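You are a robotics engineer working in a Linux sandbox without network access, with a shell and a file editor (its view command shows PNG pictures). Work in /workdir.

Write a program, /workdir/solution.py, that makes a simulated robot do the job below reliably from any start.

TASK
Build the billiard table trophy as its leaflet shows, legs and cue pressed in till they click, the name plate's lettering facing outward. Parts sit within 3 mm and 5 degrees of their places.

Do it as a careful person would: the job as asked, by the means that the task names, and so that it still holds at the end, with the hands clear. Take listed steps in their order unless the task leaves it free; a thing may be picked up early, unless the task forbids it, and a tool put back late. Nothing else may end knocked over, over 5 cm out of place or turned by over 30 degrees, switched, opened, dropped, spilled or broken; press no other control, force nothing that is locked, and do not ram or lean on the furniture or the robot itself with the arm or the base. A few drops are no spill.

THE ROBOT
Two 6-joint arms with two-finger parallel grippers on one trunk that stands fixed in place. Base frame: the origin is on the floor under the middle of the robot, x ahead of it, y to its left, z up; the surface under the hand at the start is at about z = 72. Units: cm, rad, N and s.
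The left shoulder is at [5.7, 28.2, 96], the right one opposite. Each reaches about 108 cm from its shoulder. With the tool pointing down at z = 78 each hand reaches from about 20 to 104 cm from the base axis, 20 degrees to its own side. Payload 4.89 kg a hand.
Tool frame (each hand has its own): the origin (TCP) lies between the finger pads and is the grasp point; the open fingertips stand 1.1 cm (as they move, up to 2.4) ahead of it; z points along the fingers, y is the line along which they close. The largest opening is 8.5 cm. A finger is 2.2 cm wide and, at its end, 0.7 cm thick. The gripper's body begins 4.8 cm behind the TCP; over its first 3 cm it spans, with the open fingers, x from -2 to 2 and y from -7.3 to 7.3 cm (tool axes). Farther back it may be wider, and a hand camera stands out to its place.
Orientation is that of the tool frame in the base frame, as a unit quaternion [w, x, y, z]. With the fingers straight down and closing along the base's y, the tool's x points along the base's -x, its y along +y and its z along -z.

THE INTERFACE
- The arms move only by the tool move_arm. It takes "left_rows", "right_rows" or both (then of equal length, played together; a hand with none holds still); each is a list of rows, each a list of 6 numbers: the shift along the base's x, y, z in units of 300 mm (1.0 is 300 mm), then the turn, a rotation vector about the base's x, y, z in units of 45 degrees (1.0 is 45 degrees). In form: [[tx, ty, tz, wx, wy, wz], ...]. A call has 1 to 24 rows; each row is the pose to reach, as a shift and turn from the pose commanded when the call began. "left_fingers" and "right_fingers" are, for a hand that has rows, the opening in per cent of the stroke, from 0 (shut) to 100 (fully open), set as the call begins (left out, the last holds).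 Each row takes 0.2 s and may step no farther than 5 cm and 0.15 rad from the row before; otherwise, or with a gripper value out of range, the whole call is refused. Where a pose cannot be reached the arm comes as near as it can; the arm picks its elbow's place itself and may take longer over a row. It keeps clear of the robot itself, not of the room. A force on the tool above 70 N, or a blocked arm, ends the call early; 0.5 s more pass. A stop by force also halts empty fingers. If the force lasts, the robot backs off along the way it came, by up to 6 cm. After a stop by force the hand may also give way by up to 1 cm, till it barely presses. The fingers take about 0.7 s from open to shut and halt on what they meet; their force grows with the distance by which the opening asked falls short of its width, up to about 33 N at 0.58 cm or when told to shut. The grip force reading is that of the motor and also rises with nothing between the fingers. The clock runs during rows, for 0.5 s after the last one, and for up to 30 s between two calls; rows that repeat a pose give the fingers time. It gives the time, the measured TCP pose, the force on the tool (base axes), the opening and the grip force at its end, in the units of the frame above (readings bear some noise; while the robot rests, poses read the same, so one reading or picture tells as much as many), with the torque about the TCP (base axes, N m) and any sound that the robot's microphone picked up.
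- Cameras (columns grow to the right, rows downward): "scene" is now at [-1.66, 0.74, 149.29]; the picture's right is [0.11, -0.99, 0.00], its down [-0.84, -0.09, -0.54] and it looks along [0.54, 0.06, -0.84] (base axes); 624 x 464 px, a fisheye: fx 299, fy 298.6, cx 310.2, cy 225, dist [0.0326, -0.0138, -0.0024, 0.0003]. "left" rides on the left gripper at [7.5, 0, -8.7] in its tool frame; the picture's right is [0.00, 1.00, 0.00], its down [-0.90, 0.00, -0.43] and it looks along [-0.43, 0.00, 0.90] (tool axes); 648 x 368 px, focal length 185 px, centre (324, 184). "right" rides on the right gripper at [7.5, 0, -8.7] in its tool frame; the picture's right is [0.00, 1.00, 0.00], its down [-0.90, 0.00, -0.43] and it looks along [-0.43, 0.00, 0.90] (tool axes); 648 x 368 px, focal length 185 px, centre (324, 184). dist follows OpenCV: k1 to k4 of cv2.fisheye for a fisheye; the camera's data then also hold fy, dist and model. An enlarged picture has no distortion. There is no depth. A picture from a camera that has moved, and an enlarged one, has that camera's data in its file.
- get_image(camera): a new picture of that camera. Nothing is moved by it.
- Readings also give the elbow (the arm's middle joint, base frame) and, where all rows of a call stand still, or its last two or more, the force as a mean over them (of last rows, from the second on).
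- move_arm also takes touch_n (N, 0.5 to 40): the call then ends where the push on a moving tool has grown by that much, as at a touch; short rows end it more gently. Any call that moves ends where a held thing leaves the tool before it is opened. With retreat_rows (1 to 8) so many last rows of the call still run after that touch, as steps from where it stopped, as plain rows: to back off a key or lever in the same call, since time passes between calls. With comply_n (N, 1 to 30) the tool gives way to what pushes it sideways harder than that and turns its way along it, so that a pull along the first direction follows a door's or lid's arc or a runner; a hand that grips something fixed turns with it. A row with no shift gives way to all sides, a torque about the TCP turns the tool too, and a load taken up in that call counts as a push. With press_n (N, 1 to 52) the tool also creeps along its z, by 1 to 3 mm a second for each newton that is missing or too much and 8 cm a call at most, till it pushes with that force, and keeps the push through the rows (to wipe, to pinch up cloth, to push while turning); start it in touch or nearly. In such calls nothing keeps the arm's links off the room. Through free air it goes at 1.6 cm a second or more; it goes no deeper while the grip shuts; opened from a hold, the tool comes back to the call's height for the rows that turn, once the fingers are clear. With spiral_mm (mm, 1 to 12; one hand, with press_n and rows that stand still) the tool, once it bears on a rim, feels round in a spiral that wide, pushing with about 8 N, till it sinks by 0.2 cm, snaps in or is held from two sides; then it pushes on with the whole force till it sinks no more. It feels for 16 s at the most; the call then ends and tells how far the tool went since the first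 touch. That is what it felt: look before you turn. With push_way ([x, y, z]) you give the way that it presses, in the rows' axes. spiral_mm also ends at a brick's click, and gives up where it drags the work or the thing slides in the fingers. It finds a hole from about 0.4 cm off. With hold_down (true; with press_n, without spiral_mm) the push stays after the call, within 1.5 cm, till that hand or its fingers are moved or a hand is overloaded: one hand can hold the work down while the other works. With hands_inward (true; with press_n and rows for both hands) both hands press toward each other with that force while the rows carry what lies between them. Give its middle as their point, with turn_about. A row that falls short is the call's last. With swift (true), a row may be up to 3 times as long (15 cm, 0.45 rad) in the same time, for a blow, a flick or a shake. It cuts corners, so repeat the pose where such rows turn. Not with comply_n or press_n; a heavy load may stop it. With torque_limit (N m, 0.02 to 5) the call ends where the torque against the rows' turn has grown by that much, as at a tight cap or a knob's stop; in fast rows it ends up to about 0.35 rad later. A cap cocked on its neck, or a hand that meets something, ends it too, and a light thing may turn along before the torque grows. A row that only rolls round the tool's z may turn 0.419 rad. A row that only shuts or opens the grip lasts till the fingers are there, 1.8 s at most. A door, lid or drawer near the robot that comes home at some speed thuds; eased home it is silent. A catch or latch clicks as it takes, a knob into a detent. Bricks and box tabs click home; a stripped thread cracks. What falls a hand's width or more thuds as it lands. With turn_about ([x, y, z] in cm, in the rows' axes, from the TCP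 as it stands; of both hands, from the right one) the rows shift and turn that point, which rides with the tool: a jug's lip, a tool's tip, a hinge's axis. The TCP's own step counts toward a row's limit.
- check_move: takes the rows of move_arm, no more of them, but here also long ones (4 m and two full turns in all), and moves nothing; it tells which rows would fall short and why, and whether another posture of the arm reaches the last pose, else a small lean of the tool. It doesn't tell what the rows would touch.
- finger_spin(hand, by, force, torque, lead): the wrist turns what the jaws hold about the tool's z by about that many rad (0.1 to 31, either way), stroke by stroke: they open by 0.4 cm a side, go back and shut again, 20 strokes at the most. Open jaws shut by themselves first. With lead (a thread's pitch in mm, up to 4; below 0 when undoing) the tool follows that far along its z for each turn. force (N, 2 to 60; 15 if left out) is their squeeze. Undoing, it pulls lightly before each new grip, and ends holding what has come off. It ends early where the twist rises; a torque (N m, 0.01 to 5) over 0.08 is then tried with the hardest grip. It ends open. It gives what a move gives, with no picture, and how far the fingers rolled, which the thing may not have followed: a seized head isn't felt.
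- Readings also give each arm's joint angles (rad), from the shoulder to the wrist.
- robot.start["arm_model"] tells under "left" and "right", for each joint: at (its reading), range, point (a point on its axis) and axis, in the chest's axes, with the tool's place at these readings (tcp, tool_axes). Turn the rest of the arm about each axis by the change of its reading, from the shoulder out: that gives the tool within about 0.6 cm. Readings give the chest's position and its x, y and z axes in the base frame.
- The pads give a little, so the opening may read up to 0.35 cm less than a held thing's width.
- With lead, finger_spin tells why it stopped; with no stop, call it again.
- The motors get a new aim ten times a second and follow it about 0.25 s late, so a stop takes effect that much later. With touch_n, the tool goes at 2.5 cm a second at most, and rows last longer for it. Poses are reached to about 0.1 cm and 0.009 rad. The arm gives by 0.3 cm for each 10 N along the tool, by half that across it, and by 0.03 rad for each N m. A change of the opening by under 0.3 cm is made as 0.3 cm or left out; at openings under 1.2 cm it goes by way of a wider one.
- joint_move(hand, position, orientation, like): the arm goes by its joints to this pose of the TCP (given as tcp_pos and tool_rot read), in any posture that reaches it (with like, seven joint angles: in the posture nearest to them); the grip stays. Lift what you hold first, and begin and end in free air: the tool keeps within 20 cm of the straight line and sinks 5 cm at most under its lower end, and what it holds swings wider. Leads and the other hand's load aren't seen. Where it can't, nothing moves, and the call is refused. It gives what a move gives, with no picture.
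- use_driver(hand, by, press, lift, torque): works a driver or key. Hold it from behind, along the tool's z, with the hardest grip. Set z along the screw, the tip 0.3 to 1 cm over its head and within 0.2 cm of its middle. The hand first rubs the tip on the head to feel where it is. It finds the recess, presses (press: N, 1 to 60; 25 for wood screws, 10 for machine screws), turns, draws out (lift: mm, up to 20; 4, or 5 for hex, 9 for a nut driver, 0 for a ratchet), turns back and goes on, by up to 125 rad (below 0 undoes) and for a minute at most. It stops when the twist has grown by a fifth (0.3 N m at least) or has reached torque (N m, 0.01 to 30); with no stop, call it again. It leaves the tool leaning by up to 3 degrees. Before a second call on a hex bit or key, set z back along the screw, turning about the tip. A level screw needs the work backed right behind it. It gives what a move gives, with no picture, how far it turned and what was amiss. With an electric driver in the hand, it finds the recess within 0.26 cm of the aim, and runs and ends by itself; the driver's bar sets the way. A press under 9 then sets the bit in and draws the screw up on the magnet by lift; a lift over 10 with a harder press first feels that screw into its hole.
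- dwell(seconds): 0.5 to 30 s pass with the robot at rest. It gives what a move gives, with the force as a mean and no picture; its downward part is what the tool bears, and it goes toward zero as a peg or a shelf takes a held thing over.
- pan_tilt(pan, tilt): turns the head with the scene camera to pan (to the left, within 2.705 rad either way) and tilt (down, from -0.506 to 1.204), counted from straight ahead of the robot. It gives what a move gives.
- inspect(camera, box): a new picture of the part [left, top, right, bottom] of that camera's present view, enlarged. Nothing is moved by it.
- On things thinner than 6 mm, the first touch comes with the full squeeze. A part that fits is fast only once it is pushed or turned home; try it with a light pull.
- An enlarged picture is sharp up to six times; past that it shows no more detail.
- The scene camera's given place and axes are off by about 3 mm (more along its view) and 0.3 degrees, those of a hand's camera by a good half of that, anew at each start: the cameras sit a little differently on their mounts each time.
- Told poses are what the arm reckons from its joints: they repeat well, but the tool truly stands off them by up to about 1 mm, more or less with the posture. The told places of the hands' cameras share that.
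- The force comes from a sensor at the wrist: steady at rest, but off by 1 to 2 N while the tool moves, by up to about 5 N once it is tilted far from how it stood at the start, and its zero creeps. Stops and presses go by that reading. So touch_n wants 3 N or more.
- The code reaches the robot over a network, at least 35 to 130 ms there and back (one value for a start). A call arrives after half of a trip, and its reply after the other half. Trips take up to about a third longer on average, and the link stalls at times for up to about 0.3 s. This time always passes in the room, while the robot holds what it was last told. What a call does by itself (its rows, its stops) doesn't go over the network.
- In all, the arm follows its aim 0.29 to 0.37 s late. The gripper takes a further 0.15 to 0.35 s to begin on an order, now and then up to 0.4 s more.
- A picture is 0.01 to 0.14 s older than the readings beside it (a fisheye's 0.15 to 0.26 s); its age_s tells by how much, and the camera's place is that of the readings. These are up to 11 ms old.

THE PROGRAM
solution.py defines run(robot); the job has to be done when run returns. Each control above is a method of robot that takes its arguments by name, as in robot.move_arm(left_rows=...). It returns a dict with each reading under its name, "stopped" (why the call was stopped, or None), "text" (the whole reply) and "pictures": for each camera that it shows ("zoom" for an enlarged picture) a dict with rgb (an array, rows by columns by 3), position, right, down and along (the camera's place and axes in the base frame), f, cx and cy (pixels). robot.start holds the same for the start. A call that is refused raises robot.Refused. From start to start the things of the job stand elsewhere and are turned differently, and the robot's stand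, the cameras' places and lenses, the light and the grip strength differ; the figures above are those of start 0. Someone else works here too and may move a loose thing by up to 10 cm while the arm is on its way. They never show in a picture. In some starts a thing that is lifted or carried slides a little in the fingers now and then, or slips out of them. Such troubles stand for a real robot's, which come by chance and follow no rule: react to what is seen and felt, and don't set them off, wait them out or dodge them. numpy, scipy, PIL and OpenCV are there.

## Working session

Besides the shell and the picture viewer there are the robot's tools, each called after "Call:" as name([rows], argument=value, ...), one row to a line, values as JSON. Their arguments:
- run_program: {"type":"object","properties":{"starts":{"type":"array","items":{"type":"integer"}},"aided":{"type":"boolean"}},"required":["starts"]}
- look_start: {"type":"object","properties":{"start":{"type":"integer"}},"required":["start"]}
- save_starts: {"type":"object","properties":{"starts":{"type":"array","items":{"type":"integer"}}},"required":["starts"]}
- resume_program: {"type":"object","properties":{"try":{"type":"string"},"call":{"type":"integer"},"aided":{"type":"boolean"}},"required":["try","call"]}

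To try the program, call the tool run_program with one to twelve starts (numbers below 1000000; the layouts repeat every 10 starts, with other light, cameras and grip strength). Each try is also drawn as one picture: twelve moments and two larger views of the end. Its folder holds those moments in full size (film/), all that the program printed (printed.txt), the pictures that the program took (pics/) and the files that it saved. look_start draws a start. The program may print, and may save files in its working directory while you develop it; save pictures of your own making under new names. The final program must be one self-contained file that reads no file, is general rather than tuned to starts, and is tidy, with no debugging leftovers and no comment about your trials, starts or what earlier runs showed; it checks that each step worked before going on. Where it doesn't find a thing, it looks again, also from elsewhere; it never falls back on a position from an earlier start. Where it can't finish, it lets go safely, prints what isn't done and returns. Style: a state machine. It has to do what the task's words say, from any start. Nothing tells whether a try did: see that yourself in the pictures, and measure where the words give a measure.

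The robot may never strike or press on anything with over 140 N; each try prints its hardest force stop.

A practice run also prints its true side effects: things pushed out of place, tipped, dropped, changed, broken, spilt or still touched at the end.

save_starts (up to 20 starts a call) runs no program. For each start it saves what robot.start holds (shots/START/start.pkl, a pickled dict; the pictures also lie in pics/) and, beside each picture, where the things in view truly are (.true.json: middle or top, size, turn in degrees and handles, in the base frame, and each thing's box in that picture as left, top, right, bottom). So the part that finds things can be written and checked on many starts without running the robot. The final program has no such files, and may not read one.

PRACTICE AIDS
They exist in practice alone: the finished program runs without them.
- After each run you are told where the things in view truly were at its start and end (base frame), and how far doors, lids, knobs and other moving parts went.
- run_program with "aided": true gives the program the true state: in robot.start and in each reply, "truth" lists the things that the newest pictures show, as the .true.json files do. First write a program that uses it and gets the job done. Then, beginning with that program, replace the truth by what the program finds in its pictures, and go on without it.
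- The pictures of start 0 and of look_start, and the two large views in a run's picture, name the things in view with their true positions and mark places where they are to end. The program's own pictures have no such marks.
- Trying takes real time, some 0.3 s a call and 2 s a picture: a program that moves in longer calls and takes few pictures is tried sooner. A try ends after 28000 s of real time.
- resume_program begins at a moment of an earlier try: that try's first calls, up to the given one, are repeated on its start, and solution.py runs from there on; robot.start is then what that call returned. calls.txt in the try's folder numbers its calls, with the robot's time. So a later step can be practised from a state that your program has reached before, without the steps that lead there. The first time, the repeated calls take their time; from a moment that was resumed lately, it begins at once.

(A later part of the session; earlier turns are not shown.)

```bash
cd /workdir; sed -n 250,334p src/b_shapes.py; sed -n 1,12p src/c_vision.py; cat src/d_find.py src/e_world.py
```

```text
    shape = Shape(0.2).lathe(0, 0, [(0, 0.455), (0.16, 0.58), (1.2, 0.58)], WOOD).lathe(0, 0, body, WOOD)
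    return shape.lathe(0, 0, pin(6.2, LEG_SHOULDER), BRASS).done()


def beam_shape():
    shape = Shape().box(both(8.98), both(0.9), (0, BEAM_TOP), BLACK)
    for side in (-1, 1):
        shape.spot(6.6 * side, 0, BEAM_TOP, 0.36, BLACK).lathe(8.2 * side, 0, pin(3.8, BEAM_TOP), BRASS)
    return shape.lathe(0, 0, pin(2.35, BEAM_TOP), BRASS).done()


def slate_shape(half_width, pin_x, ball_hole):
    shape = Shape().box(both(half_width), both(5.3), (0, 0.9), BLUE).spot(*ball_hole, 0.9, 0.7, BLUE)
    return shape.spot(pin_x, 4.4, 0.9, 0.36, BLUE).spot(pin_x, -4.4, 0.9, 0.36, BLUE).done()


def rail_shape(lower, upper, half_width, cushion, holes, dots):
    """A rail along x with its cushion toward +y."""
    shape = Shape(0.25).box(both(lower), both(half_width), (0, 0.7), WOOD)
    shape.box(both(upper), both(half_width), (0.7, 1.4), WOOD)
    shape.box(both(cushion), (half_width, half_width + 0.4), (0.35, 1.27), BLUE)
    for x in both(holes):
        shape.spot(x, 0, 1.4 if upper > lower else 0.7, 0.36, WOOD)
    for x in dots:
        shape.spot(x, 0, 1.4, 0.12, WOOD)
    return shape.done()


def cue_shape():
    shape = Shape().lathe(0, 0, [(0, 0.455), (0.16, 0.58), (1.2, 0.58)], BRASS).lathe(0, 0, [(1.2, 0.75), (1.5, 0.75)], BRASS)
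    shape.lathe(0, 0, [(1.5, 0.59), (6.75, 0.54)], RED).lathe(0, 0, [(6.75, 0.54), (13.6, 0.25)], BRASS)
    return shape.lathe(0, 0, [(13.6, 0.25), (14.1, 0.25)], PALE).lathe(0, 0, [(14.1, 0.24), (14.3, 0.24)], BLUE).done()


def bead_shape(colour):
    return Shape().lathe(0, 0, [(0, 1.4), (0.45, 1.77), (1.35, 1.77), (1.8, 1.4)], colour).spot(0, 0, 1.8, 0.45, colour).done()


def bar_shape():
    shape = Shape(0.5).box(both(9.47), both(2.89), (0, 1.42), WOOD)
    for x in (-6.1, 0, 6.1):
        shape.spot(x, 0, 1.42, 0.36, WOOD)
    return shape.done()


def abacus_shape():
    shape = Shape(0.6).box(both(12), both(4.5), (0, 0.8), PALE).box(both(9.4), both(2.9), (0.8, 2.2), WOOD)
    for x in (-6.1, 0, 6.1):
        shape.lathe(x, 0, [(2.2, 0.35), (19, 0.35)], BENCH)
    return shape.done()


PLINTH_TOP, HOLDER_TOP, LEG_SHOULDER, BEAM_TOP = 2.6, 1.8, 5.2, 1.6
LEG_HOLES = [(-6.6, 5.8), (6.6, 5.8), (-6.6, -3.0), (6.6, -3.0)]
CUE_HOLE, SLOT_Y = (10.4, -6.2), -6.4
HOLDER_LEG_HOLES = [(-3, -11), (3, -11), (-3, -5), (3, -5)]
HOLDER_BALL_HOLES = [(-5.2, 1), (0, 1), (5.2, 1)]

BALLS = ('white ball', 'red ball', 'yellow ball')
TURNED = ('leg', 'cue')
SHAPES = {
    'plinth': plinth_shape(),
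    'holder': holder_shape(),
    'leg': leg_shape(),
    'beam': beam_shape(),
    'middle slate': slate_shape(2.88, 0, (0, 0)),
    'end slate': slate_shape(2.98, 2.2, (-1.0, -1.4)),
    'short rail': rail_shape(5.29, 3.39, 0.78, 2.99, 4.4, 1.7 * np.arange(-1, 2)),
    'long rail': rail_shape(7.29, 8.99, 0.88, 6.83, 8.2, 1.8 * np.arange(-3, 4)),
    'white ball': Shape().sphere(1.1, IVORY).done(),
    'red ball': Shape().sphere(1.1, RED).done(),
    'yellow ball': Shape().sphere(1.1, BRASS).done(),
    'plate': Shape(0.25).box(both(3.98), both(0.16), (0, 3.78), BRASS).done(),
    'cue': cue_shape(),
    'leaflet': Shape(1.0).box(both(21), (0, 0.3), (0, 29.7), PALE, pose((0, 0, 0.2), (-deg(30), 0, 0))).done(),
    'score board': Shape(0.6).box(both(9.0), both(2.4), (0, 1.95), PALE).box(both(7.7), both(0.2), (1.95, 16.3), GREEN).done(),
    'abacus': abacus_shape(),
    'bar': bar_shape(),
    'nut': Shape().lathe(0, 0, [(0, 1.39), (1, 1.39)], BRASS).spot(0, 0, 1, 0.35, BRASS).done(),
    'white bead': bead_shape(IVORY),
    'red bead': bead_shape(RED),
    'yellow bead': bead_shape(BRASS),
}


# ---------------------------------------------------------------------------- pictures

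COLOUR_MODEL = np.array([
    # colour, share, then mean and spread of log(red/green), log(blue/green) and log(green), the bench's being 0
    (BENCH, 0.87, -0.01, 0.01, 0.05, 0.03, 0.05, 0.10),
    (BENCH, 0.13, 0.08, -0.21, -0.18, 0.04, 0.10, 0.13),
    (BLUE, 0.51, -1.12, 0.77, -0.38, 0.14, 0.05, 0.14),
    (BLUE, 0.25, -0.85, 0.65, -0.33, 0.11, 0.05, 0.12),
    (BLUE, 0.24, -0.58, 0.61, -1.16, 0.30, 0.15, 0.41),
    (WOOD, 0.24, 0.26, -0.19, -0.81, 0.05, 0.14, 0.25),
    (WOOD, 0.21, 0.36, -0.58, -0.99, 0.05, 0.25, 0.25),
    (WOOD, 0.18, 0.45, -1.37, -1.25, 0.05, 0.29, 0.29),
# ---------------------------------------------------------------------------- finding things

@dataclass(eq=False)
class Thing:
    kind: str
    pose: np.ndarray
    merit: float = 0.0
    seen: float = 0.0
    exact: bool = False         # measured from close by

    @property
    def shape(self):
        return SHAPES[self.kind]

    @property
    def solids(self):
        return self.shape.solids.at(self.pose)

    @property
    def middle(self):
        return carry(self.pose, self.shape.middle)

    @property
    def points(self):
        return carry(self.pose, self.shape.points)


def solids_of(things):
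    return sum((thing.solids for thing in things), Solids())


def resting(kind, turn=(0, 0, 0)):
    """The pose of a thing turned so, with its middle over the origin and its lowest point on z = 0."""
    T = pose(turn=turn) @ pose(-SHAPES[kind].middle)
    return shifted(T, -carry(T, SHAPES[kind].points)[:, 2].min() * Z)


@lru_cache(maxsize=None)
def probes(kind, sight):
    """Points that must show a model's colours, and pairs of points that lie across its outline."""
    shape, rng = SHAPES[kind], np.random.default_rng(0)
    eye = shape.middle + 1e5 * unit(sight)
    facing, colours = shape.skin[:, 3:6] @ unit(sight), shape.skin[:, 6].astype(int)
    shown = (facing > 0.25) & ~shape.solids.hide(shape.skin[:, :3] + 0.15 * shape.skin[:, 3:6], eye)
    share = shown * facing / np.sqrt(np.bincount(colours, shown)[colours] + 1) + 1e-9
    skin = shape.skin[rng.choice(len(share), 64, p=share / share.sum())]
    rim = shape.outline(eye)
    across = unit(np.cross(rim[:, 3:6], sight))
    across *= np.sign(dot(across, rim[:, 6:9]))[:, None] * grid_step(kind)
    outside = ~shape.solids.hide(rim[:, :3] + across - 3 * shape.size * unit(sight), eye)
    pick = rng.permutation(np.flatnonzero(outside))[:48]
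    return skin[:, :3], skin[:, 6].astype(int), (rim[:, :3] - 0.7 * across)[pick], (rim[:, :3] + across)[pick]


def grid_step(kind):
    return float(np.clip(np.sort(SHAPES[kind].high - SHAPES[kind].low)[1] / 6, 0.4, 1.0))


def bench_grid(area, step):
    """Points on the bench's level over an area, given by its lowest and highest x and y."""
    xs, ys = np.meshgrid(*(frange(low, high, step) for low, high in zip(*area)))
    return np.stack([xs, ys, np.full(xs.shape, BENCH_Z)], -1)


def bench_area(view):
    """The part of the bench that the arms reach, from its front and right edges on."""
    points = bench_grid(REACHED_AREA, 1.0)
    bare = cv2.morphologyEx((view.match(points, BENCH) > 0.7).astype(np.uint8), cv2.MORPH_OPEN, np.ones((5, 5)))
    labels = cv2.connectedComponents(bare)[1]
    top = points[labels == 1 + np.bincount(labels.ravel(), minlength=2)[1:].argmax()]
    return np.array([top[:, :2].min(0), REACHED_AREA[1]]) if len(top) > 300 else REACHED_AREA


def proposals(kind, rest, view, area, blockers, count):
    """The poses on the bench within the area where the colours suit the model best."""
    shape, step = SHAPES[kind], grid_step(kind)
    seeds = bench_grid(area, step)
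    main = np.bincount(shape.skin[:, 6].astype(int)).argmax()
    hits = view.match(seeds + carry(rest, shape.middle), main).astype(np.float32)
    seeds = seeds[cv2.dilate(hits, np.ones((3, 3))) > 0.45]
    middles = seeds + carry(rest, shape.middle)
    seeds = seeds[~blockers.hide(middles + 3 * (view.eye - middles) / (view.eye - middles)[:, 2:], view.eye)]
    extent = np.linalg.norm(carry(rest, shape.points)[:, :2], axis=1).max()
    swing = 0.3 if kind in FACING_THE_ROBOT else np.pi
    yaws = [0.0] if extent < 2 else frange(-swing, swing, min(0.25, 1.5 * step / extent))[1:] - np.pi / 2
    patches = np.rint(3 * unit(view.eye - seeds)[:, :2]) @ [1, 10]
    found = [np.zeros((0, 5))]
    for patch in np.unique(patches):
        places = seeds[patches == patch]
        toward = unit(view.eye - places.mean(0))
        for yaw in yaws:
            T = flat(0, 0, 0, yaw) @ rest
            skin, colours, inner, outer = probes(kind, tuple(np.rint(3 * toward @ T[:3, :3])))
            skin, inner, outer = carry(T, skin), carry(T, inner), carry(T, outer)
            at = places[view.match(places[:, None] + skin[:12], colours[:12]).mean(1) > 0.35][:, None]
            score = view.match(at + skin, colours).mean(1) * view.contrast(at + inner, at + outer).mean(1)
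            found.append(np.column_stack([score, at[:, 0], np.full(len(at), yaw)])[score > 0.15])
    found, best = np.vstack(found), []
    while len(found) and len(best) < count:
        _, x, y, z, yaw = found[found[:, 0].argmax()]
        best.append(flat(x, y, z, yaw) @ rest)
        apart = np.hypot(found[:, 1] - x, found[:, 2] - y) > max(1.3, 0.35 * extent)
        found = found[apart | (np.cos(found[:, 4] - yaw) < 0.93)]
    return best


def support_level(thing, others):
    """The height of the highest flat top under the thing's middle."""
    level = BENCH_Z
    for other in others:
        if other.kind in SUPPORTS and other is not thing:
            x, y, _ = carry(inv(other.pose), thing.middle)
            if abs(x) < other.shape.high[0] + 0.1 and abs(y) < other.shape.high[1] + 0.1:
                level = max(level, other.pose[2, 3] + other.shape.high[2])
    return level


def judged(kind, guess, views, sigma, others, frame=None):
    """The model fitted from this guess, with a merit for its edges and colours.

    A frame is given for a held part, whose colours count less in the shade of the hand.
    """
    shape = SHAPES[kind]
    blockers = solids_of(others)
    blockers = blockers.only(blockers.distances(np.linspace(carry(guess, shape.middle), views[0].eye, 25)).min(1) < shape.size + 3)
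    fit = fit_shape(shape, guess, views, sigma, blockers, frame)
    thing, matches, shares = Thing(kind, fit.pose), [], []
    for view in views:
        skin, colours = probes(kind, tuple(np.rint(3 * unit(view.eye - thing.middle) @ fit.pose[:3, :3])))[:2]
        skin = carry(fit.pose, skin)
        shown = view.shows(view.project(skin)) & ~(blockers + view.blockers).hide(skin + 0.2 * unit(view.eye - skin), view.eye)
        matches += list(view.match(skin[shown], colours[shown]))
        shares.append(shown.mean())
    thing.seen = min(fit.seen, 1.2 * max(shares))
    if len(matches) > 5:
        colours = np.mean(matches) if frame is None else 0.5 + 0.5 * np.mean(matches)
        thing.merit = fit.quality ** 1.5 * colours * min(1.0, 0.2 + 1.5 * thing.seen)
    return thing


def lettering(view, T, heights):
    """Whether the face that the plate turns to the camera has dark marks between these heights."""
    x, z = np.meshgrid(frange(-3, 3, 0.04), frange(*heights, 0.04))
    y = np.full(x.shape, 0.16 * np.sign(carry(inv(T), view.eye)[1]))
    face = view.sample(view.image[..., 0], view.project(carry(T, np.stack([x, y, z], -1))))
    dark = np.mean(face < 0.85 * cv2.morphologyEx(face, cv2.MORPH_CLOSE, np.ones((1, 11))))
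    note('  lettering', heights, dark)  # DBG
    return dark > 0.07


def read_plate(view, T):
    """The plate's pose, turned so that the lettering is where the model has it: on the upper part of its -y face."""
    upper = lettering(view, T, (2.5, 3.5))
    lower = not upper and T[2, 2] < 0.7 and lettering(view, T, (0.3, 1.3))
    if lower:
        T = T @ pose(SHAPES['plate'].high[2] * Z, np.pi * Y)
    return T if (upper or lower) == (carry(inv(T), view.eye)[1] < 0) else T @ flat(0, 0, 0, np.pi)


def overlaps(thing, others):
    """Whether the thing would be in a place where another one is."""
    near = solids_of(other for other in others if other is not thing).near(thing.middle, thing.shape.size)
    if not len(near.kinds):
        return False
    core = thing.middle + 0.5 * (thing.points - thing.middle)
    return np.mean(near.distances(core).min(0) < -0.05) > 0.1 or np.mean(near.distances(thing.points).min(0) < -0.5) > 0.05


def search(kinds, turn, view, area, others, count):
    """Things of these kinds that lie turned so, on the bench or on a flat top; the best first."""
    levels = sorted({0.0} | {round(o.shape.high[2], 1) for o in others if o.kind in SUPPORTS})
    tall = solids_of(other for other in others if other.shape.size > 10) + view.blockers
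    found = []
    for kind in kinds:
        sigma = np.array([1.3, 1.3, 0, 0, 0, 1.5 / SHAPES[kind].size]) * grid_step(kind) + [0, 0, 0.05, 0.003, 0.003, 0]
        for guess in proposals(kind, resting(kind, turn), view, area, tall, count):
            toward = view.eye - carry(guess, SHAPES[kind].middle)
            for level in levels if SHAPES[kind].size < 10 else [0.0]:
                raised = Thing(kind, shifted(guess, toward * level / toward[2]))
                if abs(support_level(raised, others) - BENCH_Z - level) < 0.3 and not overlaps(raised, others):
                    found.append(judged(kind, raised.pose, [view], sigma, others))
    return sorted(found, key=lambda thing: -thing.merit)


SUPPORTS = ('plinth', 'holder', 'middle slate', 'end slate', 'bar')
FACING_THE_ROBOT = ('leaflet', 'abacus')
REACHED_AREA = np.array([(15.0, -65.0), (114.0, 80.0)])


# ---------------------------------------------------------------------------- what stands where

UPRIGHT, LYING, ON_ITS_BACK = (0, 0, 0), (0, deg(89), 0), (-np.pi / 2, 0, 0)
STOCK = [
    # kinds that look alike, how many there are, how they lie on the bench, least merit
    (('plinth',), 1, UPRIGHT, 0.35),
    (('holder',), 1, UPRIGHT, 0.35),
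    (('leaflet',), 2, UPRIGHT, 0.12),
    (('score board',), 1, UPRIGHT, 0.18),
    (('bar',), 1, UPRIGHT, 0.3),
    (('abacus',), 1, UPRIGHT, 0.2),
    (('middle slate', 'end slate'), 3, UPRIGHT, 0.35),
    (('beam',), 2, UPRIGHT, 0.4),
    (('long rail',), 2, UPRIGHT, 0.4),
    (('short rail',), 2, UPRIGHT, 0.4),
    (('red bead', 'yellow bead', 'white bead', 'nut'), 9, UPRIGHT, 0.55),
    (('leg',), 4, LYING, 0.4),
    (('white ball',), 1, UPRIGHT, 0.45),
    (('red ball',), 1, UPRIGHT, 0.5),
    (('yellow ball',), 1, UPRIGHT, 0.55),
    (('cue',), 1, LYING, 0.4),
    (('plate',), 1, ON_ITS_BACK, 0.5),
]
IN_HOLDER = {
    'leg': [flat(x, y, 0.6) for x, y in HOLDER_LEG_HOLES],
    'cue': [flat(-5, 11.9, 0.6)],
    'plate': [flat(1.15, 7, 0.4)],
    **{kind: [flat(x, y, HOLDER_TOP + 0.85) for x, y in HOLDER_BALL_HOLES] for kind in BALLS},
}


class World:
    """The things found so far."""

    def __init__(self):
        self.things = []
        self.refuted = []
        self.area = REACHED_AREA

    def named(self, *kinds):
        return [thing for thing in self.things if thing.kind in kinds]

    def but(self, *left_out):
        return [thing for thing in self.things if thing not in left_out]

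    def obstacles(self, *left_out):
        """All that is in the way, with the bench and the billiard table at its right."""
        edge = self.area[0, 1] - 1
        fixed = Solids([pose((90, 0, BENCH_Z - 10)), pose((130, edge - 40, BENCH_Z - 1))], [(80, 150, 10), (80, 40, 10)], [BOX] * 2)
        return fixed + solids_of(self.but(*left_out))

    def forget_moved(self, view, *left_out):
        """Drops the things that the view shows to be gone."""
        for thing in self.but(*left_out):
            found = judged(thing.kind, thing.pose, [view], [0.3, 0.3, 0.1, 0.01, 0.01, 0.02], self.but(thing))
            if found.seen > 0.6 and found.merit < 0.3 * thing.merit:
                note('  gone', thing.kind, thing.pose, found.merit)  # DBG
                self.things.remove(thing)

    def discover(self, view, area, only=None):
        """Adds the missing things that the view shows, in the holder or within the area; gives the doubtful ones."""
        doubtful = []
        for kinds, count, turn, least in STOCK:
            missing = count - len(self.named(*kinds))
            if missing <= 0 or (only and not set(kinds) & set(only)):
                continue
            found = [judged(kinds[0], holder.pose @ seat, [view], [0.2, 0.2, 0.05, 0.01, 0.01, 0.01], self.things)
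                     for holder in self.named('holder') for seat in IN_HOLDER.get(kinds[0], [])]
            found = [thing for thing in found if thing.merit > 0.3]
            for thing in found + search(kinds, turn, view, area, self.things, 4 * missing + 16):
                others = self.but(*self.named('holder')) if thing in found else self.things
                refuted = any(old.kind == thing.kind and np.linalg.norm(old.middle - thing.middle) < 1.5 for old in self.refuted)
                if thing.merit > 0.1 and len(self.named(*kinds)) < count and not overlaps(thing, others):
                    sure = (thing.merit > least or thing in found) and (only or not refuted)
                    (self.things if sure else doubtful).append(thing)
                    if only or not (sure or 'nut' in kinds): note('  found' if sure else '  doubt', thing.kind, thing.pose, thing.merit)  # DBG
        return doubtful
```

```bash
cd /workdir; cat src/f_arm.py src/h_steps.py
```

```text
# ---------------------------------------------------------------------------- the hands and arms

DOWN = pose(turn=(0, np.pi, 0))
STROKE = 8.53
CAMERA = (7.5, 0, -8.7)
STIFFNESS = 33.0        # N for each cm that the arm gives along the tool
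UPPER_ARM, FOREARM, ARM_OFFSET, WRIST_SIDE, WRIST_LINK, TOOL_LENGTH = 42.5, 39.2, 13.4, 12.7, 10.0, 24.2


def tip_ahead(width):
    """How far the fingertips stand ahead of the TCP at this opening."""
    return np.sqrt(5.75 ** 2 - (3.7 - (STROKE - width) / 2) ** 2) - 3.3


@lru_cache(maxsize=None)
def hand_shapes(width):
    """Models of the fingers, of the links and body, and of the camera, in the tool's frame."""
    tip, gap = tip_ahead(width), width / 2
    fingers, body, camera = Shape(0.28), Shape(0.7), Shape(0.7)
    for frame in (np.eye(4), flat(0, 0, 0, np.pi)):
        fingers.box(both(1.1), (gap, gap + 0.7), (tip - 3.8, tip), BLACK, frame)
        fingers.box(both(0.75), (gap + 0.7, gap + 1.35), (tip - 3.0, tip - 0.7), BLACK, frame)
        body.box(both(1.0), (gap + 0.6, gap + 2.0), (tip - 3.9, tip - 3.0), BLACK, frame)
        body.box(both(1.4), (gap + 0.6, gap + 3.2), (tip - 5.6, tip - 3.9), BLACK, frame)
        body.box(both(1.4), (3.0, max(6.3, gap + 3.1)), (-9.0, tip - 5.4), BLACK, frame)
        knuckle = frame @ pose((0, 1.27, -7.7), (-np.arcsin((gap - 0.57) / 5.75), 0, 0))
        body.box(both(1.95), both(0.55), (2.0, 6.3), BLACK, knuckle)
    body.box(both(2.0), both(3.8), (-7.8, -4.8), BLACK).box(both(3.3), both(4.0), (-10.2, -7.8), BLACK)
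    body.lathe(0, 0, [(-19, 3.9), (-10.2, 3.9)], BLACK).box((-5.4, -3.5), both(1.8), (-12, -8.2), BLACK)
    camera.box((6.6, 9.8), both(1.4), (-11.4, -8.2), BLACK).box((3.5, 7), both(1.4), (-12.5, -10.5), BLACK)
    return fingers.done(), body.done(), camera.done()


@lru_cache(maxsize=None)
def hand_points(width):
    """Points all over the hand, each with the room that it wants round it."""
    return np.vstack([Shape.rows(shape.points, [room]) for shape, room in zip(hand_shapes(width), (0, 0.25, 0.4))])


def oriented(place, yaw, tilt=(0, 0, 0)):
    """The tool pointing down, turned by yaw and then tilted by a level rotation vector."""
    return pose(place, tilt) @ flat(0, 0, 0, yaw) @ DOWN


def yaw_and_tilt(T):
    axis = np.cross(-Z, T[:3, 2])
    tilt = unit(axis) * np.arctan2(np.linalg.norm(axis), -T[2, 2])
    return yaw_of(pose(turn=-tilt) @ T @ inv(DOWN)), tilt


def wrapped(angle):
    return (angle + np.pi) % (2 * np.pi) - np.pi


@dataclass
class Posture:
    stretch: float          # from the shoulder to the wrist
    spin: float             # of the last joint
    yaw: float              # of the tool, counted on the way that the last joint can turn
    links: np.ndarray       # balls that cover the wrist and forearm

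    @property
    def reached(self):
        return 25 < self.stretch < UPPER_ARM + FOREARM - 0.6 and abs(self.spin) < 2.97


class Interrupted(Exception):
    """A move did not go as planned: the arm met something, or its part left the fingers."""


class Rig:
    """The robot, its newest readings and a count of the snaps that it has heard."""

    def __init__(self, robot):
        self.robot, self.reading = robot, robot.start
        self.arms = [Arm(self, 'left', 1), Arm(self, 'right', -1)]
        self.bench = bench_colour(robot.start['pictures']['scene']['rgb'])
        self.snaps = 0
        self.mover = self.arms[0]           # the arm that was moved last

    def order(self, control, **arguments):
        self.reading = getattr(self.robot, control)(**arguments)
        self.snaps += 'snap' in self.reading.get('heard', '')
        CLOCK[:] = self.reading['time_s'], CLOCK[1] + 1  # DBG
        if self.reading.get('heard'): note('    HEARD', self.reading['heard'])  # DBG
        if self.reading['stopped'] and 'as much as was asked' not in self.reading['stopped']: note('    STOP', self.reading['stopped'][:110])  # DBG
        return self.reading

    def enlarged(self, camera, box):
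        CLOCK[1] += 1  # DBG
        return self.robot.inspect(camera=camera, box=[int(edge) for edge in box])['pictures']['zoom']


class Arm:
    def __init__(self, rig, name, side):
        self.rig, self.name, self.side = rig, name, side
        self.shoulder = np.add(rig.reading['chest position'], rig.robot.start['arm_model'][name]['point'][0])
        self.parked = oriented((40, 62 * side, 112), 0)
        picture = rig.robot.start['pictures'][name]
        self.first_view = View(picture, bench_colour(picture['rgb']))
        self.mount = inv(self.pose) @ self.first_view.told
        self.camera_error = np.eye(4)
        self.calibrated = False
        self.loaded = False                 # it is meant to hold a part
        self.last_hold = None               # where it was last known to do so

    def reading(self, name):
        return self.rig.reading[f'{self.name}_{name}']

    @property
    def pose(self):
        return pose(self.reading('tcp_pos'), Rotation.from_quat(self.reading('tool_rot'), scalar_first=True).as_rotvec())

    @property
    def width(self):
        return float(np.clip(self.reading('gripper_width'), 0, STROKE))

    @property
    def holding(self):
        return self.width > 0.2 and self.reading('grasp_force') > 8

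    def posture(self, T):
        along = T[:3, 2]
        centre = T[:3, 3] - TOOL_LENGTH * along
        x, y, _ = centre - self.shoulder
        heading = np.arctan2(y, x) + self.side * np.arcsin(ARM_OFFSET / max(np.hypot(x, y), ARM_OFFSET))
        across = np.array([-np.sin(heading), np.cos(heading), 0])
        link = unit(np.cross(along, across))
        bend = centre - WRIST_LINK * link
        wrist = bend + WRIST_SIDE * self.side * across
        stretch, out = np.linalg.norm(wrist - self.shoulder), unit(wrist - self.shoulder)
        part = (stretch ** 2 + UPPER_ARM ** 2 - FOREARM ** 2) / (2 * stretch)
        elbow = self.shoulder + part * out + np.sqrt(max(UPPER_ARM ** 2 - part ** 2, 0)) * np.cross(out, across)
        spin = np.arctan2(np.cross(link, T[:3, 0]) @ along, -link @ T[:3, 0])
        balls = np.vstack([centre + 5 * along, centre, (centre + bend) / 2, bend, (bend + wrist) / 2, np.linspace(wrist, elbow, 7)])
        return Posture(stretch, spin, heading + spin + wrapped(yaw_and_tilt(T)[0] - heading - spin), Shape.rows(balls, [6.5]))

    def between(self, A, B, step, turn_step=0.13):
        """Poses on the straight way from A (left out) to B."""
        yaws = np.array([self.posture(T).yaw for T in (A, B)])
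        tilts = np.array([yaw_and_tilt(T)[1] for T in (A, B)])
        turn = abs(yaws[1] - yaws[0]) + np.linalg.norm(tilts[1] - tilts[0])
        count = max(1, int(np.ceil(max(np.linalg.norm(B[:3, 3] - A[:3, 3]) / step, turn / turn_step))))
        shares = np.column_stack([np.linspace(1, 0, count + 1), np.linspace(0, 1, count + 1)])[1:]
        return [oriented(share @ [A[:3, 3], B[:3, 3]], share @ yaws, share @ tilts) for share in shares]

    def play(self, poses, width=None, **options):
        """Goes through the poses, one to a row; gives the reason for a stop, if there was one."""
        self.rig.mover = self
        while poses:
            start = self.pose
            shifts = np.array([T[:3, 3] - start[:3, 3] for T in poses[:24]])
            turns = np.array([turn_of(T @ inv(start)) for T in poses[:24]])
            count = 1 + np.argmax(np.append(np.linalg.norm(np.diff(turns, axis=0), axis=1) > 0.146, True))
            order, poses = {f'{self.name}_rows': np.hstack([shifts / 30, turns / deg(45)])[:count].tolist()}, poses[count:]
            if width is not None:
                order[f'{self.name}_fingers'] = float(np.clip(100 * width / STROKE, 0, 100))
            stop = self.rig.order('move_arm', **order, **options)['stopped']
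            if self.loaded and (not self.holding or 'left the tool' in (stop or '')):
                self.last_hold = start
                raise Interrupted('it moved in the fingers')
            if stop:
                return stop
            width = None
        return None

    def move(self, *corners, width=None, step=3.5):
        """Goes through free air."""
        poses = []
        for A, B in zip((self.pose,) + corners, corners):
            poses += self.between(A, B, step) + [B]
        if self.play(poses, width):
            raise Interrupted('the arm was stopped on its way')

    def settle(self, target):
        """Takes out what the joints' friction has left of a move."""
        for _ in range(3):
            distance, angle = gap_between(self.pose, target)
            if distance + 4 * angle < 0.06 or self.play(self.between(self.pose, target, distance / 2 + 1e-6, 1)[:1] * 2):
                break

    def feel(self, target, force=4.0, step=0.2):
        """Goes straight toward the target, but only till something is touched."""
        return self.play(self.between(self.pose, target, step, 0.03), touch_n=force)

    def push(self, force):
        """Pushes down ever harder, till something snaps or the force is there, and eases off again."""
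        snaps, zero = self.rig.snaps, self.reading('ft_force')[2]
        for _ in range(10):
            missing = force - self.reading('ft_force')[2] + zero
            note('    push', self.pose[2, 3], force - missing, self.width)  # DBG
            deeper = raised(self.pose, -min(missing / STIFFNESS, 0.5))
            if self.rig.snaps > snaps or missing < 2 or self.play(self.between(self.pose, deeper, 0.1) + [deeper]):
                break
        self.move(raised(self.pose, (self.reading('ft_force')[2] - zero) / STIFFNESS), step=0.3)
        return self.rig.snaps > snaps

    def grip(self, width=None):
        """Sets the fingers with the arm at rest; with no width, it just takes new readings."""
        self.play([self.pose], width)

    def look(self, points, margin=1.0, tiles=1):
        """A view from the hand's camera that just holds these points, made of tiles x tiles enlarged pictures."""
        first = self.first_view
        seen = carry(inv(self.pose @ self.mount), points)
        depth = np.maximum(seen[:, 2:], 3)
        pixels = first.centre + first.focal * seen[:, :2] / depth
        spans = np.clip([pixels - first.focal * margin / depth, pixels + first.focal * margin / depth], 0, first.size)
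        low, high = spans.min((0, 1)), spans.max((0, 1))
        size = first.size * max(1 / 6, *((high - low) / first.size))
        corner = np.clip((low + high - size) / 2, 0, first.size - size)
        corners = [corner + size * cell / tiles for cell in product(range(tiles), repeat=2)]
        pictures = [self.rig.enlarged(self.name, [*np.floor(c), *np.minimum(np.ceil(c + size / tiles) + 1, first.size)]) for c in corners]
        fingers, body, _ = hand_shapes(round(self.width, 1))
        hand = fingers.solids + body.solids
        hand = Solids(self.pose @ hand.poses, hand.halves + 0.08, hand.kinds)
        return View(merged(pictures, pictures[0]['f']) if tiles > 1 else pictures[0], first.bench, self.camera_error, hand)


# ---------------------------------------------------------------------------- the leaflet

@dataclass(eq=False)
class Step:
    """One part of the trophy: its place on the plinth, and how far above that it starts to engage."""
    name: str
    kind: str
    seat: np.ndarray
    entry: float
    marks: tuple = ((0, 0, 0),)     # points of the part that must meet the work
    play: float = 0.15              # how far beside its place the part still finds its way in
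    part: Thing = None
    home: bool = False              # it has clicked, or was felt to be all the way down
    failures: int = 0

    def misfit(self, T, goal):
        """How far the marks of a part at this pose are from their places."""
        return carry(T, self.marks) - carry(goal, self.marks)


@lru_cache(maxsize=1)
def assembly(*steps):
    """The model of the plinth with these steps done."""
    shape = Shape().add(SHAPES['plinth'], np.eye(4))
    for step in steps:
        if step.kind not in BALLS:
            shape.add(SHAPES[step.kind], step.seat)
    shape.tag = len(steps) - 1  # DBG
    return shape.done()


def leaflet_steps():
    middle, beam_level, slate_level, rail_level = 1.4, 6.6, 8.2, 9.1
    steps = [Step(f'{depth} {side} leg', 'leg', flat(x, y, 1.4), 1.2)
             for (x, y), (depth, side) in zip(LEG_HOLES, product(('rear', 'front'), ('left', 'right')))]
    steps += [Step(f'{name} beam', 'beam', flat(0, y, beam_level), 1.0, ((-6.6, 0, 0), (6.6, 0, 0)))
              for name, y in (('rear', 5.8), ('front', -3.0))]
    steps += [Step(f'{name} slate', 'end slate', flat(x, middle, slate_level, yaw), 2.2, ((2.2, -4.4, 0), (2.2, 4.4, 0)))
              for name, x, yaw in (('left', -6, np.pi), ('right', 6, 0))]
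    steps += [Step('middle slate', 'middle slate', flat(0, middle, slate_level), 0.9, ((0, -4.4, 0), (0, 4.4, 0)))]
    steps += [Step(f'{name} rail', 'short rail', flat(x, middle, rail_level, yaw), 1.3, ((-4.4, 0, 0), (4.4, 0, 0)))
              for name, x, yaw in (('left', -8.2, -np.pi / 2), ('right', 8.2, np.pi / 2))]
    steps += [Step(f'{name} rail', 'long rail', flat(0, y, rail_level, yaw), 0.7, ((-8.2, 0, 0.7), (8.2, 0, 0.7)))
              for name, y, yaw in (('rear', 5.8, np.pi), ('front', -3.0, 0))]
    steps += [Step(kind, kind, flat(x, y, rail_level + 0.85), 0.9) for kind, x, y in zip(BALLS, (-5, 0, 5), (2.8, middle, 0))]
    steps += [Step('cue', 'cue', flat(*CUE_HOLE, 1.4), 1.2)]
    return steps + [Step('name plate', 'plate', flat(0, SLOT_Y, 1.2), 1.4, ((-3, 0, 0), (3, 0, 0)), 0.045)]
```

```bash
cd /workdir; cat src/g_plan.py
```

```text
# ---------------------------------------------------------------------------- grips and paths

TWO_WAYS = ('beam', 'middle slate')


@dataclass
class Hold:
    """Where the pads meet a part, in the part's frame."""
    point: tuple
    axis: np.ndarray
    width: float
    depth: float = 1.2          # how far at most the fingertips go past the point
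    cost: float = 0.0


@dataclass
class Pick:
    """A pose in which the hand can close on a part, and the part's pose in the hand then."""
    arm: Arm
    thing: Thing
    tool: np.ndarray
    opening: float
    width: float
    held: np.ndarray
    cost: float

    def backed(self, distance):
        """The tool's pose so far back on the way in: upward, but keeping the part between the fingers."""
        closing = self.tool[:3, 1]
        return shifted(self.tool, distance * unit(Z - closing * closing[2]))


@dataclass
class Place:
    """The pose at which the hand lets go of a part: drop above the part's goal."""
    goal: np.ndarray
    drop: float
    cost: float
    held: np.ndarray            # the part's pose in the hand that this was planned for

    def tool(self, held, height=0.0):
        return raised(self.goal, height) @ inv(held)


def holds(thing):
    kind, shape = thing.kind, thing.shape
    up = thing.pose[2, :3]
    round_about = [flat(0, 0, 0, yaw)[:3, 0] @ thing.pose[:3, :3] for yaw in np.arange(12) * deg(15)]
    if kind in BALLS:
        return [Hold((0, 0, 0), axis, 2.2, 0.55) for axis in round_about]
    if kind in TURNED:
        stands = up[2] > 0.7
        axes = [unit(axis * [1, 1, 0]) for axis in round_about] if stands else [unit(np.cross(Z, up))]
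        if kind == 'cue':
            return [Hold((0, 0, 9.0), axis, 0.95, 1.3) if stands else Hold((0, 0, 5.3), axis, 1.12) for axis in axes]
        return [Hold((0, 0, 4.35), axis, 2.27, 1.0) for axis in axes] + [Hold((0, 0, 3.1), Z, 6.2, 0.8, 1.0)]
    if kind == 'plate':
        return [Hold((0, 0, 2.9), X, 8.0, 1.0)]
    width, centre = shape.high - shape.low, shape.middle
    if 'slate' in kind:
        return [Hold((0, y, 0.6), X, width[0], cost=0.5 * abs(y)) for y in (0, -1.5, 1.5)]
    return [Hold((x, centre[1], 0.9), Y, width[1], cost=0.5 * abs(x)) for x in np.arange(-2, 3) * width[0] / 9]


def hand_balls(arm, tool, width, posture=None):
    points = hand_points(round(width, 1))
    return np.vstack([np.column_stack([carry(tool, points[:, :3]), points[:, 3]]), (posture or arm.posture(tool)).links])


def released(width):
    """The opening at which the fingers are clear of a part this wide."""
    return min(width + 0.5, STROKE)


def strain(posture):
    return 0.5 * max(0, posture.stretch - 76) + 3 * max(0, abs(posture.spin) - 2.6)


def tightness(room):
    return 5 * max(0.0, 0.6 - room)


def grips(thing):
    """Ways to close on the part: cost, pose of the tool, opening, width and the part's pose in the hand."""
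    floor, found = thing.points[:, 2].min(), []
    lies = thing.kind in TURNED + ('plate',) and thing.pose[2, 2] < 0.7
    tilts = (0, 30, 38, 45, 52, 60) if lies else (0,) if thing.kind == 'cue' else (0, 12, 24, 36, 48)
    levels = {'middle slate': [(0.42, 0)], 'end slate': [(0.22, 0)], 'plate': [(0.05, 0)], 'cue': [(0.12, 0)]}.get(
        thing.kind, [(0.22, 0)] if thing.kind in BALLS + TURNED else [(0.25, 0), (0.75, 1.5)])
    leans = [(0, 0)] if thing.kind in BALLS or (thing.kind in TURNED and not lies) else [(0, 0), (9, 2.5), (-9, 2.5)]
    for hold in holds(thing):
        point, axis = carry(thing.pose, hold.point), thing.pose[:3, :3] @ hold.axis
        if abs(axis[2]) > 0.5:
            continue
        tip = tip_ahead(hold.width)
        for closing in (axis, -axis):
            straight = np.eye(4)
            straight[:3, 2] = unit(closing * closing[2] - Z)
            straight[:3, 0], straight[:3, 1], straight[:3, 3] = np.cross(closing, straight[:3, 2]), closing, point
            for tilt in sorted({sign * tilt for tilt in tilts for sign in (-1, 1)}):
                pad = pose((0.7 * np.sin(deg(tilt)), 0, hold.depth - tip))
                for (lean, lean_cost), (level, level_cost) in product(leans, levels):
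                    tool = straight @ pose(turn=(0, deg(tilt), 0)) @ pose(turn=(deg(lean), 0, 0)) @ pad
                    corners = [(x, y, tip) for x in both(1.1) for y in both(hold.width / 2 + 1.0)]
                    back = pose((0, 0, min(0, (floor + level - carry(tool, corners)[:, 2].min()) / tool[2, 2])))
                    held = inv(straight @ pose(turn=(0, deg(tilt), 0)) @ pad @ back) @ thing.pose
                    cost = hold.cost + lean_cost + level_cost + 0.04 * abs(abs(tilt) - 45 * lies)
                    cost += 3 * (thing.kind == 'leg' and abs(unit(carry(inv(held), CAMERA) - thing.shape.middle)[2]) > 0.89)
                    for play, play_cost in ((0.9, 0), (0.45, 0.8)):
                        found.append((cost + play_cost, tool @ back, min(hold.width + play, STROKE), hold.width, held))
    return sorted(found, key=lambda grip: grip[0])


def variants(kind, goal, held):
    """The poses of the part that all count as the goal."""
    if kind in BALLS:
        ways = product(yaw_of(goal) + np.arange(8) * deg(45), deg([0, -20, 20]), (0, -0.25, 0.25))
        tools = [oriented(goal[:3, 3], yaw) @ pose((0, beside, 0), (0, tilt, 0)) for yaw, tilt, beside in ways]
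        return [tool @ pose(turn=turn_of(held)) for tool in tools]
    turns = np.arange(24) * deg(15) if kind in TURNED else (0, np.pi) if kind in TWO_WAYS else (0,)
    return [goal @ flat(0, 0, 0, turn) for turn in turns]


def best_place(arm, kind, held, width, goals, obstacles):
    """The best way to set the held part down at one of the goals, or None."""
    options = []
    for goal in goals:
        for variant in variants(kind, goal, held):
            tool = variant @ inv(held)
            if -tool[2, 2] > np.cos(deg(62)) and abs(tool[2, 1]) < 0.2:
                postures = [arm.posture(raised(tool, height)) for height in (0, 5)]
                if all(posture.reached for posture in postures):
                    cost = max(map(strain, postures)) + 0.15 * abs(postures[0].spin) + 1.5 * (1 + tool[2, 2])
                    options.append((cost + np.linalg.norm(variant[:3, 3] - goal[:3, 3]), variant, tool))
    best, opening = None, released(width)
    for cost, variant, tool in sorted(options, key=lambda option: option[0]):
        if best and best.cost <= cost:
            break
        for drop in (0.25, 0.4, 0.55, 0.7) if kind in BALLS else (0, 0.2, 0.4, 0.6) if 'slate' in kind else (0,):
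            room = obstacles.clearance(hand_balls(arm, raised(tool, drop), opening))
            if room > 0.1:
                beside = obstacles.only(obstacles.bounds[1][:, 2] > hand_balls(arm, raised(tool, drop), width)[:, 2].min())
                room = min(beside.clearance(hand_balls(arm, raised(tool, drop + rise), opening)) for rise in (0, 2, 4))
                points = carry(raised(variant, 2.0), SHAPES[kind].points[::8])
                unseen = obstacles.near(variant[:3, 3], 12).hide(points, carry(raised(tool, 2.0), CAMERA)).mean()
                total = cost + 2 * drop + tightness(room) + 6 * unseen
                if room > 0.1 and (best is None or total < best.cost):
                    best = Place(variant, drop, total, held)
                break
    return best


def covered(thing, others):
    """Whether one of the others lies on the thing."""
    solids = solids_of(others)
    solids = solids.only(solids.bounds[1][:, 2] > thing.points[:, 2].min() + 0.35)
    return thing.kind not in IN_HOLDER and solids.clearance(Shape.rows(thing.points + 0.9 * Z, [0])) < -0.25


def best_pick(arms, thing, goals, obstacles, limit=np.inf):
    """The best way to take the part so that it can be set down at one of the goals, or None."""
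    least = 0.03 if thing.exact else -0.2
    beside = obstacles.only(obstacles.bounds[1][:, 2] > thing.points[:, 2].min() + 0.35)
    best, places = None, {}
    for cost, tool, opening, width, held in grips(thing):
        for arm in arms:
            pick = Pick(arm, thing, tool, opening, width, held, cost + 0.02 * abs(tool[1, 3] - 25 * arm.side))
            if pick.cost >= limit:
                continue
            way = [pick.backed(distance) for distance in (0, 2, 4.5)]
            postures = [arm.posture(T) for T in way]
            pick.cost += max(map(strain, postures))
            if pick.cost >= limit or not all(posture.reached for posture in postures):
                continue
            hand = hand_balls(arm, tool, opening, postures[0])
            if obstacles.clearance(hand, 0.5) < least:
                continue
            blocking = beside.only(beside.bounds[1][:, 2] > hand[:, 2].min())
            room = min(blocking.clearance(hand_balls(arm, T, opening, posture), 0.6) for T, posture in zip(way, postures))
            pick.cost += tightness(room)
            if room < least or pick.cost >= limit:
                continue
            key = (arm, width, *held_key(thing.kind, held))
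            if key not in places:
                places[key] = best_place(arm, thing.kind, held, width, goals, obstacles)
            if places[key] and pick.cost + places[key].cost < limit:
                pick.cost += places[key].cost
                best, limit = pick, pick.cost
    return best


def held_key(kind, held):
    """What tells one way of holding from another, leaving out turns that the part does not show."""
    return np.round(held[:3, 3:] if kind in BALLS else held[:3, 2:] if kind in TURNED else held[:3], 1).ravel()


def within_reach(arm, T):
    """The pose, drawn toward the shoulder as far as is needed."""
    for _ in range(40):
        if arm.posture(T).stretch < UPPER_ARM + FOREARM - 1.5:
            break
        T = shifted(T, unit((arm.shoulder - T[:3, 3]) * [1, 1, 0]))
    return T


def route(arm, start, goal, width, load, obstacles):
    """Corners of a low, free path for the hand and its load (balls in the tool's frame), and what room it lacks."""
    def room(T):
        posture = arm.posture(T)
        balls = np.vstack([hand_balls(arm, T, width, posture), np.column_stack([carry(T, load[:, :3]), load[:, 3]])])
        return min(obstacles.clearance(balls), (balls[:, 2] - balls[:, 3]).min() - BENCH_Z - 2.4) if posture.stretch < UPPER_ARM + FOREARM - 0.4 else -9

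    def lack(corners, worst):
        most = 0.0
        for A, B in zip([start] + corners, corners):
            for T in arm.between(A, B, 2.0, 0.2):
                wanted = min([1.8] + [free - 0.15 + 0.25 * np.dot(gap_between(T, end), [1, 8]) for end, free in ends])
                most = max(most, wanted - room(T))
                if most >= worst:
                    return most
        return most

    ends = [(start, room(start)), (goal, room(goal))]
    low, best = min(start[2, 3], goal[2, 3]), ([goal], np.inf)
    for rise, pull in sorted(product(range(0, 33, 3), (0, 10, 22)), key=lambda way: way[0] + 0.8 * way[1]):
        up, over = (within_reach(arm, raised(T, low + rise - T[2, 3])) if T[2, 3] < low + rise - 0.5 else None for T in (start, goal))
        corners = [up, over, goal]
        if pull:
            way = arm.between(start if up is None else up, goal if over is None else over, 2.0)
            corners.insert(1, shifted(way[len(way) // 2], -pull * X))
        corners = [corner for corner in corners if corner is not None]
        lacking = lack(corners, best[1])
        if lacking < best[1]:
            best = corners, lacking
        if lacking <= 0:
            break
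    return best
```

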